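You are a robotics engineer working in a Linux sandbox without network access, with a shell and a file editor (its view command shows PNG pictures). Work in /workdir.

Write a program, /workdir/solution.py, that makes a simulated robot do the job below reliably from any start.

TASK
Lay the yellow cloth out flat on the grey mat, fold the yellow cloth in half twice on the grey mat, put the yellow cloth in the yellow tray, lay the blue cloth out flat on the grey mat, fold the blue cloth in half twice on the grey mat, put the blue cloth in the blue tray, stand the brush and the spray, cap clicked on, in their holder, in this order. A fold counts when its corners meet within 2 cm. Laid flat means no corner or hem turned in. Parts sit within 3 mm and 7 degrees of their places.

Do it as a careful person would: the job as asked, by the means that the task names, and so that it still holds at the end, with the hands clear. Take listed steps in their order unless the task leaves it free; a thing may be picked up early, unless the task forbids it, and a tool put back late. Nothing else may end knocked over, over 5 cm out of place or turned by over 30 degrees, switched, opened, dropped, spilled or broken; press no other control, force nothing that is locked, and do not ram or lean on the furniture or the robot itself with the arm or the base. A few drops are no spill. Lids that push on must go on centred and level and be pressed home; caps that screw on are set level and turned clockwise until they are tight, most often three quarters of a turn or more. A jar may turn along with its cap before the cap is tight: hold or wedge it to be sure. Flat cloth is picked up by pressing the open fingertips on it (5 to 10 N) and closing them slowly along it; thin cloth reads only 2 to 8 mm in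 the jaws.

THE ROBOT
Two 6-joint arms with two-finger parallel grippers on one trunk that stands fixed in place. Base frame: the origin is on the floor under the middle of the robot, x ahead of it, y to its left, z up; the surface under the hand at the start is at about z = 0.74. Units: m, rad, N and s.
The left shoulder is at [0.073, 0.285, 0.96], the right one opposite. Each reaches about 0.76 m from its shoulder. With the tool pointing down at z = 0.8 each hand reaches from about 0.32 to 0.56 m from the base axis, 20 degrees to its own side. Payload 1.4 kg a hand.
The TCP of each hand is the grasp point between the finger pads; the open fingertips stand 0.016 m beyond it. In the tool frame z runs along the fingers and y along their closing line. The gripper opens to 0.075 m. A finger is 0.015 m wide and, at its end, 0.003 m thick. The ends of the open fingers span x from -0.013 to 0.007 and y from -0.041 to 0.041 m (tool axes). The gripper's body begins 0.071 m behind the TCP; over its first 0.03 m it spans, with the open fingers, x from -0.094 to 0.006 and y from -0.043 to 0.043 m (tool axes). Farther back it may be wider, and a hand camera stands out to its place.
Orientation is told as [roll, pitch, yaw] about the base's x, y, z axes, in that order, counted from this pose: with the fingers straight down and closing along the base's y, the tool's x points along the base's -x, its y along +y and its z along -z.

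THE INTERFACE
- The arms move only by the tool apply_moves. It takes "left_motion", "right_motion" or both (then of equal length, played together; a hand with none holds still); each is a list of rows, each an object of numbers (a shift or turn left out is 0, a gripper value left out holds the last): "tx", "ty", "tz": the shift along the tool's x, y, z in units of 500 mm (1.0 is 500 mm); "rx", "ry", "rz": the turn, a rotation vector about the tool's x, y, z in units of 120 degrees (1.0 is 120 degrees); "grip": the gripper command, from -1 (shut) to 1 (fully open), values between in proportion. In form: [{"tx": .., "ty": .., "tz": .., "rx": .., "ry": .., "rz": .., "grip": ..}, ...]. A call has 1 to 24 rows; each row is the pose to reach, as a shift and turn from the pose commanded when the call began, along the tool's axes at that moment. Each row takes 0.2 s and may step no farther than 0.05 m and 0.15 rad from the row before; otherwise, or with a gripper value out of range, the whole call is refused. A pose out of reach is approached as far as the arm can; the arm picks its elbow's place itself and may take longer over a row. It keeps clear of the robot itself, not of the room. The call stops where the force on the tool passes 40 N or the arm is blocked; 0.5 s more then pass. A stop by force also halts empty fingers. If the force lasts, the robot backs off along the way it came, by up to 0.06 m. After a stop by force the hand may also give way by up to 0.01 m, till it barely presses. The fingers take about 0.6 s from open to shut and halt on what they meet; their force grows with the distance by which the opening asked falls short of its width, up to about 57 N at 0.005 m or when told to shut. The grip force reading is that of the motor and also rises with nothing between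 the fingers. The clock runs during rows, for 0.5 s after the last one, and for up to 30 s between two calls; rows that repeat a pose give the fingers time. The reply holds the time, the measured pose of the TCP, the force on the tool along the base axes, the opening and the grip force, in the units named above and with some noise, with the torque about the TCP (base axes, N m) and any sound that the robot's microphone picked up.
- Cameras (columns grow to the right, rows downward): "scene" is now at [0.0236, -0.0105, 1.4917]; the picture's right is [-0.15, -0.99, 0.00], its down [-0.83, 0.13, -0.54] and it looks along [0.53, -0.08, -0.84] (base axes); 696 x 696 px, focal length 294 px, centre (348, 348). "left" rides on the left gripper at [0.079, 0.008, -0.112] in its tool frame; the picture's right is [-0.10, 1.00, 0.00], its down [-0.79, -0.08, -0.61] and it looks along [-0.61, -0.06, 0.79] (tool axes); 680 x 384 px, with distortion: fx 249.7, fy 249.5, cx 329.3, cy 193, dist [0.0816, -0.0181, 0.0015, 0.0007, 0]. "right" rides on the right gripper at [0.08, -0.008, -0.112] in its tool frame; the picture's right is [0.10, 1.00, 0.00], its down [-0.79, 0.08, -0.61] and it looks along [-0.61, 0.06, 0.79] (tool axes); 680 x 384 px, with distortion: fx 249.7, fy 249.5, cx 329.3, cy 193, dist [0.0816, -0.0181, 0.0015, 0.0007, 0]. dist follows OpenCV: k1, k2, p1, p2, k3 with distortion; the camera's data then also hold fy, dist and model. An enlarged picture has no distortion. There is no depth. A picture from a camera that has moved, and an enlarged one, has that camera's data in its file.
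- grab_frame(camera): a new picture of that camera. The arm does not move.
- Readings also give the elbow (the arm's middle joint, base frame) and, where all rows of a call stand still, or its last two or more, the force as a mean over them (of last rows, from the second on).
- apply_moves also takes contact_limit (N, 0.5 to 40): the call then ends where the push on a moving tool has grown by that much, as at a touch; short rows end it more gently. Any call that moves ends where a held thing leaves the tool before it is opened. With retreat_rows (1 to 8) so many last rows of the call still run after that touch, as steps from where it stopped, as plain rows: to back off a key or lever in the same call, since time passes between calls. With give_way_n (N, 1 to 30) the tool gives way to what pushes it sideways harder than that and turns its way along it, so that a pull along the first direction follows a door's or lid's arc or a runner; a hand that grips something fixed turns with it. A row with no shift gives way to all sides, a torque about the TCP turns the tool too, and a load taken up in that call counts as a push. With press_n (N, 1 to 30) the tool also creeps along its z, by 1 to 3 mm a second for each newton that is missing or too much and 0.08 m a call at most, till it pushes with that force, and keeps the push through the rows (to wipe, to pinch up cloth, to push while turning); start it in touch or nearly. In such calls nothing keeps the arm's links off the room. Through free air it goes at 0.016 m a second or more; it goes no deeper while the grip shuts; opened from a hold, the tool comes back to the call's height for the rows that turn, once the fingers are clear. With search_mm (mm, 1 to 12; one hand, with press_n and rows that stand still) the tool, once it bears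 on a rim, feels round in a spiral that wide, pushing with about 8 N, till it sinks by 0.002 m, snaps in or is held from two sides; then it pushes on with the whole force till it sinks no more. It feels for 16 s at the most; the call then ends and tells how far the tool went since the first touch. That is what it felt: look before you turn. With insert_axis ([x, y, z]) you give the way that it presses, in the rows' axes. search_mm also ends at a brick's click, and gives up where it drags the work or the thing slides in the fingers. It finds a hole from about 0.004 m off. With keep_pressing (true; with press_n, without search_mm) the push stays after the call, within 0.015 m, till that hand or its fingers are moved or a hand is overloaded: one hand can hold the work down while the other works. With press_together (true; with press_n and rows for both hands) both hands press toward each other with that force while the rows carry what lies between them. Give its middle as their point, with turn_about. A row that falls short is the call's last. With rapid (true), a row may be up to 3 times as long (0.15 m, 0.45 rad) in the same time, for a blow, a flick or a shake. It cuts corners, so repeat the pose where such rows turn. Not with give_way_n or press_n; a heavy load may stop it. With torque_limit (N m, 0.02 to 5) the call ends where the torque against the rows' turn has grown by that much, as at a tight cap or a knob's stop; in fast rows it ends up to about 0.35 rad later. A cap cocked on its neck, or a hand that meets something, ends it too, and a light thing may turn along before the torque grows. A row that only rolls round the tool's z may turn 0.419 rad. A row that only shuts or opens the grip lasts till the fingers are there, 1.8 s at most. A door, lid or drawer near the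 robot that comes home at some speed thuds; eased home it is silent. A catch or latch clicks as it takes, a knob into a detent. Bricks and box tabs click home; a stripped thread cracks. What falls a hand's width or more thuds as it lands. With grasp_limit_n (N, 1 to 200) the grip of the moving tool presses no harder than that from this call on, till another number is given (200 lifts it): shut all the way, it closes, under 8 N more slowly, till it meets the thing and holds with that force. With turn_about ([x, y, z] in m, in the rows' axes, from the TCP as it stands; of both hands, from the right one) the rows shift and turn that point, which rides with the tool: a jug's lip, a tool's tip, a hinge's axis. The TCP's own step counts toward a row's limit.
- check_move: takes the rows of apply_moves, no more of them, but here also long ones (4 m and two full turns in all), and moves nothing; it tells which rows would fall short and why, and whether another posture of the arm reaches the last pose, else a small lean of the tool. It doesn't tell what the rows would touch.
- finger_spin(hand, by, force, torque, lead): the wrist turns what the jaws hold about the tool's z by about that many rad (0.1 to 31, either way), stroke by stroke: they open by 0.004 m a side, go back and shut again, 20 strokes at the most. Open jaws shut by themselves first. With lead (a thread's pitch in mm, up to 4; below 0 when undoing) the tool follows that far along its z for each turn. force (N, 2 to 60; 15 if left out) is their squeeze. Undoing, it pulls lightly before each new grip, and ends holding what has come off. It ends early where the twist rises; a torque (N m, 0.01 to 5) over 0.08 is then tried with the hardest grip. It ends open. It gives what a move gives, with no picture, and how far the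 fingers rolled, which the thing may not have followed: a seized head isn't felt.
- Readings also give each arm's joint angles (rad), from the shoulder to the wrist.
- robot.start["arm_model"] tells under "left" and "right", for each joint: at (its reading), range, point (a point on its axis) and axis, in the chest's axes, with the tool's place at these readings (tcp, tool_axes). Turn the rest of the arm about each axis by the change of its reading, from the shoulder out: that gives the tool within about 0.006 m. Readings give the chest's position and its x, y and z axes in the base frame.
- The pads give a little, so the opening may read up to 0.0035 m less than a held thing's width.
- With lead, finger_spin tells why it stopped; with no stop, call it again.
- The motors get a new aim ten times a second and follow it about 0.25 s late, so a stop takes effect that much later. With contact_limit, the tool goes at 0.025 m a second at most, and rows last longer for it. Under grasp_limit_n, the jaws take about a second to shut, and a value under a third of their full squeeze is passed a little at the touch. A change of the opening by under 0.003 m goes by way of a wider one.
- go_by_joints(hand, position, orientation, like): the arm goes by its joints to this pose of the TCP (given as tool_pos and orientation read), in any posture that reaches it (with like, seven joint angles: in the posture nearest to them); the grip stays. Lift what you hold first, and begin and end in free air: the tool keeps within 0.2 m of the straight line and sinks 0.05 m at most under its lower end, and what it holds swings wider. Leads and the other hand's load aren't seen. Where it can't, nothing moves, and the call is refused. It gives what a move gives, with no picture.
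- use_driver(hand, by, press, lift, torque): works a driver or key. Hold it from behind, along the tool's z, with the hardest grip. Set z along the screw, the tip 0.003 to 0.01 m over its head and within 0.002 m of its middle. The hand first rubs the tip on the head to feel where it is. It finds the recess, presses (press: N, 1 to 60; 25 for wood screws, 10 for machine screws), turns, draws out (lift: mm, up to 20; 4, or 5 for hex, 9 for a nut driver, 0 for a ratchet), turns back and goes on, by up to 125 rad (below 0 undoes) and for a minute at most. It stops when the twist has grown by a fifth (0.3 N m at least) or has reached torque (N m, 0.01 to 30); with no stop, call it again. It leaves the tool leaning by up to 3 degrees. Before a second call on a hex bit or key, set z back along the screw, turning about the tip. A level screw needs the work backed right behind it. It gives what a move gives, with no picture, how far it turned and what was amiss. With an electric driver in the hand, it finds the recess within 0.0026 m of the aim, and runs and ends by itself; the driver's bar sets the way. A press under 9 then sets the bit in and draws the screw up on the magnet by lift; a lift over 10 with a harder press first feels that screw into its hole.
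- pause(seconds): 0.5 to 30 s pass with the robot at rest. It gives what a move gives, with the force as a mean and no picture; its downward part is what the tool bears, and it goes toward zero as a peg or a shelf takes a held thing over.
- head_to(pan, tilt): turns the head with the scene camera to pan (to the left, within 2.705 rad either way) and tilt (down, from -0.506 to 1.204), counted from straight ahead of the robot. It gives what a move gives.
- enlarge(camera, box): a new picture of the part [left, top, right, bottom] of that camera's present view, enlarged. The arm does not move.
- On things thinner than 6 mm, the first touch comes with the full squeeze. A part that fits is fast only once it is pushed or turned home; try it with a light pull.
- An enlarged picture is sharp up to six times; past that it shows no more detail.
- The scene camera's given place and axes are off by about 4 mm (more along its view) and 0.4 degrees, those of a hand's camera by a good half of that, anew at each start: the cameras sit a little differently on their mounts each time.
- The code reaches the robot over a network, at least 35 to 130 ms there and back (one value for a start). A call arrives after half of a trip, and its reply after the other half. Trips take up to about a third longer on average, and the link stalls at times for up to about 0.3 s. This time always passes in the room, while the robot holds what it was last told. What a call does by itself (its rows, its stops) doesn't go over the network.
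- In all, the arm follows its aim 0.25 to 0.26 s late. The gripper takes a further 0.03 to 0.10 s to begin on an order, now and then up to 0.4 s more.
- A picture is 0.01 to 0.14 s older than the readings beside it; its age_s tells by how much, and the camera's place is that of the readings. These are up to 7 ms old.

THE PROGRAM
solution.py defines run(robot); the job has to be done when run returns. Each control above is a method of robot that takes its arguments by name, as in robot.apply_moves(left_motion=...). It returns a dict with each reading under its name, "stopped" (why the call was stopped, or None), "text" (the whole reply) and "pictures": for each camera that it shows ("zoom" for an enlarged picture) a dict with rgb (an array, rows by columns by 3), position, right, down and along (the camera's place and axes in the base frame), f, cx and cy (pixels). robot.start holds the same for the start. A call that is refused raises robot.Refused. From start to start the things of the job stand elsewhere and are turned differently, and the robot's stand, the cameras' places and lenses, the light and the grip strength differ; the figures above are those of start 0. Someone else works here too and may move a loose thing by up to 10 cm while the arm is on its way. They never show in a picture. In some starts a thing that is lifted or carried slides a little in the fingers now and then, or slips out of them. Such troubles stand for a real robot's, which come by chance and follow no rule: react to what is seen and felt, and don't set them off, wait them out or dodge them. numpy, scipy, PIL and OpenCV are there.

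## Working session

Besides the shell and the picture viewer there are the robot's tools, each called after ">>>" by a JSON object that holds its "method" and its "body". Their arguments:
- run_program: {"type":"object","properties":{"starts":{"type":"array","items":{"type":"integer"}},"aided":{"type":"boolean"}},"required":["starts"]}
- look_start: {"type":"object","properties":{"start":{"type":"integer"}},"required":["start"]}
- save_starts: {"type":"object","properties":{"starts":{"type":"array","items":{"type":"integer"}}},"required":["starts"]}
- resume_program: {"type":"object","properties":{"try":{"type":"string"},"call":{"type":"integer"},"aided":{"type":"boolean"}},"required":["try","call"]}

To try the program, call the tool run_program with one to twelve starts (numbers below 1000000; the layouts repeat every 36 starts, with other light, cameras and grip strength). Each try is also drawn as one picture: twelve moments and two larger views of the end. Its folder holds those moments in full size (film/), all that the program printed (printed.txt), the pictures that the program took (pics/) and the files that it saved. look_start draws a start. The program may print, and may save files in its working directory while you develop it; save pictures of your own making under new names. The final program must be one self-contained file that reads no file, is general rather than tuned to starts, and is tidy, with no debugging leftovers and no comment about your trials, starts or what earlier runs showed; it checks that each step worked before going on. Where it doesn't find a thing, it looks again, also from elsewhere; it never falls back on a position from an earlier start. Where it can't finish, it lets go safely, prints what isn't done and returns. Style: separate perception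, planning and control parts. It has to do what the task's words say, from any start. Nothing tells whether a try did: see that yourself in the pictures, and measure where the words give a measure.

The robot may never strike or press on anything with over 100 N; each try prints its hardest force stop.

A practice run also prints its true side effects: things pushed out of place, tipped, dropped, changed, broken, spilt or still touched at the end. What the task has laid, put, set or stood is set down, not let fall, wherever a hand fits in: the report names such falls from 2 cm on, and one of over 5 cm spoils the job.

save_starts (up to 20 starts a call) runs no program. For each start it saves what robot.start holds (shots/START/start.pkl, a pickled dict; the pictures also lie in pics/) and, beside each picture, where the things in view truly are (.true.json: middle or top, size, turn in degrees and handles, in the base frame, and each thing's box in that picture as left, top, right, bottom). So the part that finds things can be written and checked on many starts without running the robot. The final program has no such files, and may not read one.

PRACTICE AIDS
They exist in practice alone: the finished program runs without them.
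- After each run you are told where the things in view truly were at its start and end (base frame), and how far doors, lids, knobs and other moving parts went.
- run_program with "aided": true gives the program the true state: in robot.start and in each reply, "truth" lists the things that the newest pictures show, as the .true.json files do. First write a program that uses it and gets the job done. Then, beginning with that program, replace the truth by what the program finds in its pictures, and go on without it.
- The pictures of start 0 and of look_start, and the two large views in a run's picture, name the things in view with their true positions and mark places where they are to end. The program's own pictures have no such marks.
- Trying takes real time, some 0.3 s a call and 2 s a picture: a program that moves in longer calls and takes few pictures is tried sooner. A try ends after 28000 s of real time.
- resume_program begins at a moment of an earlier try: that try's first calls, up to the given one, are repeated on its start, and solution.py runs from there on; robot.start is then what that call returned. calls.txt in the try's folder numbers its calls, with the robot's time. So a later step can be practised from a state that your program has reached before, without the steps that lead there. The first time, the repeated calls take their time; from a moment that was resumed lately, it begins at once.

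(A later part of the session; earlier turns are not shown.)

```bash
cd /workdir; cat src/80_clothjob.py; cat src/70_clothhands.py
```

```text
# ----------------------------------------------------------------------------
# The job: one cloth
# ----------------------------------------------------------------------------

LOOSE, FLAT, HALVED, QUARTERED, STOWED = range(5)


class ClothJob:
    """Lays one cloth flat, folds it twice and puts it into its tray, looking at it after every action."""

    ACTIONS = 120
    STATES = ("is not laid flat", "is not folded", "is folded only once", "is not in its tray")
    GOOD_HEM, POOR_HEM = 0.4, -0.6
    BLUNT, TIP = 0.009, 0.025  # the most that is missing of a corner that arches, and of one whose tip alone is turned in
    MOST_TURNS = 3

    def __init__(self, motion, cameras, room, colour, side):
        self.cameras, self.room, self.colour, self.side, self.trays = cameras, room, colour, side, room.trays
        self.hands = ClothHands(motion, cameras, room, colour, self.undisturbed)
        self.overview = self.tray = self.cloth = self.quad = None
        self.empty = None  # a picture of the tray from before the cloth was put into it
        self.state = LOOSE
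        self.spine = self.crease = None  # the directions in which the first and the second fold lie
        self.held = np.zeros(2)  # the direction of the edge last held, the longer the less it is worth holding again
        self.layings = []  # the ways in which the cloth has been laid down since it was last spread
        self.tried = Counter()  # remedies since it was last laid down
        self.fresh, self.drawn_corners = True, []
        self.free_hem = None  # the direction of the hem to hang it by, when it has been turned over
        self.turns, self.smoothings = 0, 0  # how often it has been turned over, and hung from lying spread since
        self.unhemmings = 0  # how often a hem has had to be opened
        self.last = "heap"  #DEV

    def survey(self):
        return self.cameras.scene(self.room.mat.place([[-0.22, -0.2 * self.side], [0.26, 0.45 * self.side]]))

    def find_tray(self):
        self.overview = self.survey()
        if not (self.tray and tray_is_at(self.overview, self.colour, self.tray)):
            self.tray = find_tray(self.overview, self.colour) or self.cameras.glance(lambda view: find_tray(view, self.colour))
            if not self.tray:
                raise Failed(f"the {self.colour} tray was not found")
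            self.room.things[self.colour + " tray"] = rim_balls(self.tray)
            self.trays[self.colour], self.empty = self.tray, None
            DBG(' TRAY', self.colour, self.room.mat.offset(self.tray.middle).round(3), np.degrees(self.tray.yaw).round())

    def tray_view(self):
        return self.cameras.scene(self.tray.middle, TRAY_HALF + 0.02)

    def look(self):
        self.find_tray()
        cloth = find_cloth(self.overview, self.colour, self.tray)
        if cloth is None and self.state != QUARTERED:
            cloth = self.cameras.glance(lambda view: find_cloth(view, self.colour, self.tray))
        if cloth:
            cloth = find_cloth(self.cameras.scene(cloth.outline[::10], 0.02, 0.02), self.colour, self.tray) or cloth
        elif self.empty:
            cloth = find_stowed_cloth(self.empty, self.tray_view(), self.colour)
        self.cloth, self.quad = cloth, cloth and Quad(cloth)
        SEEN(self, self.last)  #DEV

    def undisturbed(self):
        now = self.survey()
        if has_moved(self.overview, now, self.colour): DBG(' DISTURBED'); SAVE('before', self.overview); SAVE('moved', now)  #DEV
        return not has_moved(self.overview, now, self.colour)

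    def assess(self):
        """How far the job has got: a step on from before, as far as before, or back at the start."""
        cloth, quad = self.cloth, self.quad
        if self.state == QUARTERED and (cloth is None or is_stowed(cloth, quad, self.spine, self.crease, self.tray)):
            return STOWED
        if cloth is None:
            raise Failed(f"the {self.colour} cloth was not found")
        beyond = overhang(self.room.mat, cloth.outline)
        if self.state >= HALVED and self.crease is not None and is_quartered(cloth, quad, self.spine, self.crease):
            return QUARTERED
        if self.state >= FLAT and self.spine is not None and is_halved(cloth, quad, self.spine) and beyond < 0.02:
            return HALVED
        return FLAT if self.is_flat() and beyond < 0.002 else LOOSE

    def corner_key(self, k):
        return tuple(self.quad.corners[k] > self.quad.middle)

    def bad_corners(self):
        """The corners that may be turned in, the worst first. One that stays a little blunt when wiped only arches."""
        gaps, blunt = self.quad.corner_gaps, self.BLUNT * (1 if self.turns < self.MOST_TURNS else 2)
        return [k for k in np.argsort(-gaps) if not self.cloth.tip(self.quad.corners[k])
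                and not (gaps[k] < blunt and self.tried[plan_corner_wipe, self.corner_key(k)])]

    def is_flat(self):
        return has_full_size(self.cloth, self.quad) and not self.bad_corners()

    def remedy(self, key, most, planner, action, *arguments):
        """Plan and do something that leaves the cloth lying, at most so many times. Returns whether it was tried."""
        plan = self.tried[planner, key] < most and self.room.plan(planner, self.cloth, self.quad, *arguments)
        if plan:
            self.last = planner.__name__[5:]  #DEV
            self.tried[planner, key] += 1
            action(plan)
        return bool(plan)

    def shift(self):
        return self.remedy(None, 4, plan_shift, self.hands.slide)

    def stretch(self):
        """Draw a pleat out, as long as that makes the cloth larger."""
        return self.remedy(round(self.cloth.area / 0.002), 1, plan_stretch, self.hands.slide)

    def mend_corner(self, k):
        """Pull a rumpled corner out, or wipe a tip open that is turned up; pull too where there is no way to wipe."""
        key = self.corner_key(k)
        pull, wipe = (key, 1, plan_corner_pull, self.hands.slide, k), (key, 1, plan_corner_wipe, self.hands.wipe, k)
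        if self.quad.corner_gaps[k] > self.TIP and self.remedy(*pull) or self.remedy(*wipe):
            return True
        self.tried[plan_corner_wipe, key] += 1
        return self.tried[plan_corner_wipe, key] == 1 and self.remedy(*pull)

    def mend_corners(self, corners):
        return any(map(self.mend_corner, corners))

    def turn_over(self):
        """Lay the cloth on its other face, where a tip that is turned under can be wiped. Returns whether that is due."""
        bad = self.bad_corners()
        if not bad or self.tried["missed"] > 1 or self.smoothings < 2 and self.quad.corner_gaps[bad[0]] > self.TIP:
            return False
        plans = (plan_hang(self.room, self.cloth, hem_grasp(self.quad.hem((bad[0] + k) % 4, self.cloth)), True) for k in (1, 2))
        _, plan = min(filter(None, plans), key=lambda option: option[0], default=(None, None))
        if plan and self.lay(plan, "turn"):
            self.free_hem, self.turns, self.smoothings = -plan.onward, self.turns + 1, 0
        return bool(plan)

    def lay(self, plan, how, held=(0.0, 0.0)):
        """Whether the hands have hung the cloth and laid it down by this plan."""
        done = self.hands.hang(plan)
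        if done:
            self.laid(how, held)
        else:
            self.tried["missed"] += 1
        return done

    def laid(self, how, held=(0.0, 0.0)):
        self.last = how  #DEV
        self.fresh, self.free_hem = False, None
        self.layings.append(how)
        self.held = np.asarray(held)
        self.tried.clear()

    def hang(self, least, hems=None):
        """Hang the cloth by its likeliest hem, rather another than the last times. Returns whether one is good enough."""
        def repeats(hem):
            return max(0.0, norm(self.held) + 2 * self.held @ left_of(unit(hem.ends[0] - hem.ends[1]))) / 3

        best = None
        hems = hems or self.cloth.hems() + [self.quad.hem(k, self.cloth) for k in range(4) if self.cloth.area > LAYERED_AREA]
        for score, hem in sorted(((hem.score - 0.6 * repeats(hem), hem) for hem in hems), key=lambda pair: -pair[0])[:6]:
            if score < least or self.tried["missed"] > 2 or best and -3 * score > best[0]:
                break
            cost, plan = plan_hang(self.room, self.cloth, hem_grasp(hem)) or (np.inf, None)
            DBG(' hem', hem.ends.round(3).tolist(), round(score, 2), round(cost, 2), plan and (plan.onward[0], plan.ramp))
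            if plan and (best is None or cost - 3 * score < best[0]):
                best = cost - 3 * score, plan, hem
        if best:
            _, plan, hem = best
            if not self.lay(plan, "hang", plan.onward * (min(repeats(hem), 1.0) + 1)):
                self.held = 2 * left_of(unit(hem.ends[0] - hem.ends[1]))
        return bool(best)

    def skim(self):
        """Hang the cloth by two places of its top layer, so that the others fall open. Returns whether there was a way to."""
        grasps = skim_grasps(self.cloth, self.held)[:8] if self.tried["missed"] < 2 else []
        plans = ((score, plan_hang(self.room, self.cloth, grasp)) for score, grasp in grasps)
        plans = list(itertools.islice(((plan[0] - 40 * score, plan[1]) for score, plan in plans if plan), 2))
        if plans:
            _, plan = min(plans, key=lambda option: option[0])
            DBG(' skim', plan.grasp.places.round(3).tolist(), round(plan.grasp.gap, 3), plan.onward[0], plan.ramp, len(grasps))
            self.lay(plan, "skim", plan.onward)
        return bool(plans)

    def drag(self):
        """Draw the cloth onto the mat, first lifting it off a tray that it would tow along. Returns whether there was a way to."""
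        things = [balls[0, :2] for name, balls in self.room.things.items() if name in (BRUSH.name, SPRAY.name, CAP.name)]
        trays = [tray for tray in self.trays.values() if contact(self.cloth, tray) is not None]
        plan = (trays and self.room.plan(plan_unhook, self.cloth, trays[0])
                or self.room.plan(plan_opening_drag, self.cloth, things, self.drawn_corners[-2:]))
        if plan:
            (hand, pinch), = plan.pinches.items()
            DBG(' drag', 'unhook' * bool(trays), hand, pinch.place.round(3), plan.way[-1][hand].tip.round(3), len(plan.way))
            self.drawn_corners.append(pinch.place)
            if self.hands.drag(plan, floor=self.cloth.height - 0.001):
                self.laid("drag")
                self.drawn_corners.append(plan.way[-1][hand].tip[:2])
        return bool(plan)

    def smooth(self):
        """Do the next thing for a cloth that lies spread. Returns whether there is any."""
        self.layings.clear()
        beyond = overhang(self.room.mat, self.cloth.outline)
        astray = beyond > 0.03 or beyond > 0.002 and abs(skew_of(self.quad, self.room.mat)) > 0.3
        return (astray and (self.rehang(self.GOOD_HEM) or self.shift())
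                or self.quad.lengths.min() < 0.243 and self.stretch()
                or self.quad.lengths.min() < 0.232 and self.unhem()
                or self.mend_corners(self.bad_corners())
                or beyond >= 0.002 and self.is_flat() and self.shift()
                or self.turn_over()
                or self.rehang(self.POOR_HEM))

    def unhem(self):
        """Let a hem that is turned in fall open; where hanging the cloth does not do it, by its top layer or a corner."""
        self.unhemmings += 1
        return (self.unhemmings % 6 == 3 and self.skim() or self.unhemmings % 6 == 5 and self.drag()
                or self.rehang(self.POOR_HEM))

    def rehang(self, least):
        hung = self.hang(least)
        self.smoothings += hung
        return hung

    def untangle(self):
        """Do the next thing for a cloth that lies in a heap or in several layers. Returns whether there is any."""
        def run_of(how):
            return len(list(itertools.takewhile(how.__eq__, reversed(self.layings))))

        astray = self.fresh or norm(self.cloth.middle - self.room.mat.middle) > 0.17
        return (self.cloth.area < SPREAD_AREA and astray and self.drag()
                or self.cloth.area > LAYERED_AREA and self.hang(self.POOR_HEM - 0.3 + 0.3 * run_of("hang"))
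                or run_of("skim") > 3 and self.drag()
                or self.skim() or run_of("drag") < 2 and self.drag() or self.hang(-np.inf) or self.drag())

    def finish_turn(self):
        """Hang a cloth that has just been turned over by its free hem. Returns whether that is due."""
        if self.free_hem is None or self.cloth.area < LAYERED_AREA:
            return False
        k = self.quad.facing(self.free_hem)
        return (self.mend_corners([j for j in self.bad_corners() if (j - k) % 4 < 2])
                or self.hang(-np.inf, [self.quad.hem(k, self.cloth)]))

    def flatten(self):
        if not (self.finish_turn() or is_spread(self.cloth, self.quad) and self.smooth() or self.untangle()):
            raise Failed(f"the hands have no way to the {self.colour} cloth")
        self.spine = self.crease = None

    def halve(self):
        plan = self.room.plan(plan_first_fold, self.cloth, self.quad, self.tray)
        if not plan:
            return self.flatten()
        DBG(' fold1', np.degrees(heading(plan.onward)).round(), {h: (p.place.round(3).tolist(), round(float(p.lean), 1)) for h, p in plan.pinches.items()})
        if self.hands.fold(plan):
            self.laid("fold", 3 * plan.onward)
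            self.last = "fold1"  #DEV
            self.spine = plan.onward
            self.turns = self.smoothings = self.unhemmings = 0

    def quarter(self):
        plans = self.room.plan(plan_second_fold, np.roll(self.quad.corners, -self.quad.facing(self.spine), 0), self.tray)
        if not plans:
            return self.flatten()
        _, plan, wipe = plans
        DBG(' fold2', np.degrees(heading(plan.onward)).round(), {h: (p.place.round(3).tolist(), round(float(p.lean), 1)) for h, p in plan.pinches.items()}, bool(wipe))
        if self.hands.fold(plan, 0.002):
            self.laid("fold", -3 * plan.onward)
            self.last = "over"  #DEV
            self.crease = -plan.onward
            self.look()  #DEV
            self.last = "fold2"  #DEV
            if wipe:
                self.hands.wipe(wipe, 0.003)

    def stow(self):
        inward = self.quad.inward(self.quad.corner(self.spine + self.crease))
        plan = self.room.plan(plan_stow, farthest(self.cloth.outline, -inward), inward, self.tray)
        if not plan:
            return self.flatten()
        self.last = "stowed"  #DEV
        self.empty = self.tray_view()
        SAVE('empty', self.empty)
        if self.hands.drag(plan, 0.1, 0.003):
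            self.spine, self.crease = turned(np.array([self.spine, self.crease]), heading(plan.onward) - heading(-inward))

    def do(self):
        for _ in range(self.ACTIONS):
            self.look()
            self.state = self.assess()
            DBG('STATE', self.state)
            if self.state == STOWED:
                return
            DEV_HOOK(self)  #DEV
            (self.flatten, self.halve, self.quarter, self.stow)[self.state]()
        raise Failed(f"the {self.colour} cloth {self.STATES[self.state]}")


# ----------------------------------------------------------------------------
# Control: pinching, carrying and smoothing cloth
# ----------------------------------------------------------------------------

class ClothHands(Hands):
    """Carries out the plans for a cloth. Each ends with the hands parked, and tells whether the cloth was handled."""

    EMPTY = 0.0005  # the most that jaws read which have shut on nothing
    JAMMED = 0.0073  # the least that jaws read which have shut on the edge of one layer and missed the other
    SMOOTHING, PINCHING, GATHERING = 4.0, 7.0, 10.0  # how hard the fingertips press
    SHUT, OPEN = np.linspace(1, 0, 10)[1:], np.linspace(0, 1, 9)[1:]
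    SWEEP, TOP = 0.014, 0.02
    SQUEEZE = 50.0

    def __init__(self, motion, cameras, room, colour, undisturbed):
        super().__init__(motion, cameras, room)
        self.colour, self.undisturbed = colour, undisturbed

    def reach(self, pinches, share=1.0):
        """Whether the hands have got above these pinches, so far open, with the cloth still lying as it was seen."""
        return self.approach({hand: pinch.pose(0.04, share * pinch.opening) for hand, pinch in pinches.items()},
                             {hand: share * pinch.opening for hand, pinch in pinches.items()}) and self.undisturbed()

    def land(self, poses, force):
        above = {hand: pose.moved(0.008 * UP) for hand, pose in poses.items()}
        self.motion.move(by_hand([above]), speed=0.15)
        self.motion.settle(above, reach=0.002, turn=0.008, tries=2)
        leads = self.motion.press(poses, force)
        DBG(' landed', force, STATE(self.motion, poses), 'miss', [((self.motion.pose(h).tip - p.tip)[:2] * 1e3).round(1).tolist() for h, p in poses.items()])
        return leads

    def pressed_pose(self, hand, pose, lead):
        return self.motion.arms[hand].reading_for(pose).led(lead)

    def stroke(self, pinches, leads, floor, shares):
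        """Take the pressed jaws through these shares of their opening. The hand trembles, so that the rows keep their pace."""
        step, rows = shares[1] - shares[0], {hand: [] for hand in pinches}
        for (hand, pinch), (k, share) in itertools.product(pinches.items(), enumerate(shares)):
            pose = self.pressed_pose(hand, pinch.pose(floor, pinch.opening * np.clip(share + step / 2, 0, 1)), leads[hand])
            shift = 0.001 * (k % 2) * along(pinch.yaw) - np.sign(step) * min(0.007, 0.0035 * (k + 1)) * pinch.drift
            rows[hand].append((pose.moved(np.r_[shift, 0.0]), pinch.opening * share))
        self.motion.play(rows, persist=True, grasp_limit_n=FREE_GRIP)

    def holds(self, hand):
        return self.motion.width(hand) > self.EMPTY

    def squeeze(self, hands):
        """Tighten jaws that have halted on a loose pleat."""
        loose = [hand for hand in hands if self.motion.squeeze(hand) < 0.7 * self.SQUEEZE and self.holds(hand)]
        if loose:
            self.motion.grip(dict.fromkeys(loose, 0.0), grasp_limit_n=self.SQUEEZE)
            DBG(' squeezed', STATE(self.motion, hands))

    def pinch(self, pinches, floor=0.001):
        """Whether each hand has got hold of the cloth. One that has not smooths it out again, and tries harder and wider."""
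        missed, leads, (first, *_) = pinches, {}, pinches.values()
        force = self.GATHERING if first.anchor else self.SMOOTHING if first.opening == SKIM_OPENING else self.PINCHING
        for more, least in ((0.0, 0.037), (3.0, NARROW_OPENING), (8.0, NARROW_OPENING)):
            leads.update(self.land({hand: pinch.pose(floor) for hand, pinch in missed.items()}, force + more))
            SNAP(self, missed, 'landed')
            self.stroke(missed, leads, floor, self.SHUT)
            DBG(' closed', STATE(self.motion, missed))
            self.squeeze(missed)
            SNAP(self, missed, 'closed')
            missed = {hand: replace(pinch, opening=max(pinch.opening, least)) for hand, pinch in missed.items()
                      if not self.holds(hand) or pinch.anchor and not more and self.motion.width(hand) > self.JAMMED}
            if not missed:
                return True
            self.stroke(missed if more < 8.0 else pinches, leads, floor, self.OPEN)
        return False

    def carry(self, way, speed):
        self.motion.move(by_hand(way), speed=speed, persist=True)
        DBG(' carried', STATE(self.motion, way[0]))

    def gap(self):
        return norm(self.motion.pose("left").tip - self.motion.pose("right").tip)

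    def let_go(self, poses, opening):
        self.motion.settle(poses, reach=0.004, turn=0.05, tries=1)
        SNAP(self, poses, 'down')
        self.motion.grip(dict.fromkeys(poses, opening))

    def spread(self, pinches, onward):
        """Set the held hem down, sweeping back so that it points outward, and open the jaws along the table."""
        motion, ahead, back = self.motion, np.r_[onward, 0.0], self.SWEEP + 0.009
        down = {hand: pinch.pose(0.001, 0.0).moved(-back * ahead) for hand, pinch in pinches.items()}
        top = {hand: pose.moved(self.TOP * UP + self.SWEEP * ahead) for hand, pose in down.items()}
        self.carry([{hand: pose.moved(0.006 * UP) for hand, pose in top.items()}], 0.12)
        motion.settle(top, reach=0.003, turn=0.015, tries=2)
        SNAP(self, pinches, 'top')
        low = {hand: pose.moved(0.004 * UP) for hand, pose in down.items()}
        motion.move({hand: [pose.moved(-0.006 * ahead)] for hand, pose in low.items()}, speed=0.05, persist=True,
                    leads={hand: Pose(motion.lead(hand).p * UP, motion.lead(hand).R) for hand in pinches})
        motion.settle(low, reach=0.005, turn=0.012, tries=1)
        leads = {hand: Pose(lead.p + ahead * (0.005 - lead.p @ ahead), lead.R)
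                 for hand, lead in motion.press(down, self.SMOOTHING).items()}
        DBG(' pressed', STATE(motion, pinches))
        SNAP(self, pinches, 'pressed')
        rows = {hand: [(self.pressed_pose(hand, pinch.pose(0.001, pinch.opening * np.clip((k - 1) / 8, 0, 1)), leads[hand])
                        .moved(-back * ahead * max(0.0, 1 - (k + 1) / 4)), pinch.opening * np.clip((k - 2) / 8, 0, 1))
                       for k in range(11)] for hand, pinch in pinches.items()}
        if motion.play(rows, persist=True):
            motion.move(by_hand([top]), speed=0.05, openings=dict.fromkeys(pinches, 0.025), persist=True)
        DBG(' spread', STATE(motion, pinches), [round(1e3 * (p.pose(0.001).tip - motion.pose(h).tip) @ ahead) for h, p in pinches.items()])
        SNAP(self, pinches, 'spread')

    def taut_gap(self, plan):
        """Take the hands apart till the cloth holds them back. Returns the gap between them."""
        gap = plan.grasp.gap
        while gap < min(plan.grasp.widest, self.gap()) and all(map(self.holds, HANDS)):
            way = plain_way_down(self.room, plan, gap + 3 * TAUT)
            if not way:
                break
            self.carry(way[:1], 0.15)
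            gap += 2 * TAUT
        return min(gap + 0.004, self.gap() - 0.002)

    def hang(self, plan):
        held = self.reach(plan.pinches) and self.pinch(plan.pinches)
        if held:
            self.carry(plan.way, 0.18)
            gaps = np.linspace(self.taut_gap(plan), plan.grasp.gap, 3)
            DBG(' gap', gaps.round(3))
            AIR(self)
            way, pinches = next(filter(None, (plan_laying(self.room, plan, gap) for gap in gaps)))
            self.carry(way, 0.16)
            if pinches:
                self.spread(pinches, plan.onward)
            else:
                self.let_go(way[-1], 0.025)
        self.withdraw(plan.pinches)
        return held

    def wipe(self, pinches, floor=0.001):
        """Set the shut fingertips on the cloth and open them along it."""
        reached = self.reach(pinches, 0.0)
        if reached:
            leads = self.land({hand: pinch.pose(floor, 0.0) for hand, pinch in pinches.items()}, self.SMOOTHING)
            SNAP(self, pinches, 'unwiped')
            self.stroke(pinches, leads, floor, self.OPEN)
            DBG(' wiped', STATE(self.motion, pinches), [p.place.round(3) for p in pinches.values()])
            SNAP(self, pinches, 'wiped')
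        self.withdraw(pinches)
        return reached

    def withdraw(self, hands):
        self.park(hands, 0.05)
        for hand in hands:
            self.unsnag(hand)

    def unsnag(self, hand):
        """Strip the cloth off a fingertip of a parked hand, if it has caught on one."""
        other, = set(HANDS) - {hand}
        for _ in range(5):
            if not hangs_from(self.cameras.whole(hand), self.colour, self.motion.pose(hand).tip):
                return
            DBG(' SNAGGED', hand)
            plan = self.room.plan(plan_unsnag, hand)
            if plan:
                self.carry(plan.way, 0.15)
                if self.approach({other: plan.pinches[other].pose(0.05)}, {other: 0.02}):
                    self.land({other: plan.pinches[other].pose(0.001)}, 2 * self.PINCHING)
                SNAP(self, HANDS, 'unsnag')
                self.carry([{hand: plan.pinches[hand].pose(0.17).moved(np.r_[0.03 * plan.onward, 0.0])}], 0.1)
                SNAP(self, HANDS, 'unsnag')
                self.park(HANDS, 0.05)
        raise Failed(f"the {self.colour} cloth is caught on the {hand} hand")

    def drag(self, plan, speed=0.15, floor=0.001):
        held = self.reach(plan.pinches) and self.pinch(plan.pinches, floor)
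        if held:
            self.carry(plan.way, speed)
            self.let_go(plan.way[-1], 0.025)
        self.withdraw(plan.pinches)
        return held

    def fold(self, plan, floor=0.001):
        held = self.reach(plan.pinches) and self.pinch(plan.pinches, floor)
        if held:
            *down, clear, beyond = plan.way
            self.carry(down, 0.11)
            self.let_go(down[-1], 0.018)
            self.carry([clear], 0.06)
            self.motion.settle(clear, reach=0.003, turn=0.05, tries=1)
            self.carry([beyond], 0.06)
            SNAP(self, plan.pinches, 'free')
        self.withdraw(plan.pinches)
        return held

    def push(self, poses, shifts):
        """Press the fingertips on the cloth at these poses, take them on by these shifts, and lift them."""
        motion, rows, count = self.motion, {}, 4 + int(max(map(norm, shifts.values())) / 0.008)
        self.land(poses, self.SMOOTHING)
        SNAP(self, poses, 'unpushed')
        for hand, pose in poses.items():
            arm, shift, start = motion.arms[hand], np.r_[shifts[hand], 0.0], motion.command[hand]
            end = arm.overcoming(arm.reading_for(pose), arm.reading_for(pose.moved(shift)))
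            end = end.led(arm.give(pose, self.SMOOTHING * (0.8 * unit(shift) - 1.5 * UP))) if shift.any() else start
            rows[hand] = [(start.towards(end, min(1.0, (k + 1) / count)), motion.opening[hand]) for k in range(count + 1)]
        motion.play(rows, persist=True)
        DBG(' slid', STATE(motion, poses), [((motion.pose(h).tip - p.tip)[:2] * 1e3).round().tolist() for h, p in poses.items()], [(d * 1e3).round().tolist() for d in shifts.values()])
        SNAP(self, poses, 'pushed')
        motion.move({hand: [motion.pose(hand).moved(0.012 * UP)] for hand in poses}, speed=0.1, persist=True)

    def slide(self, plan, floor=0.001):
        reached = self.reach(plan.pinches)
        if reached:
            self.push({hand: pinch.pose(floor) for hand, pinch in plan.pinches.items()}, plan.shifts)
        self.withdraw(plan.pinches)
        return reached
```

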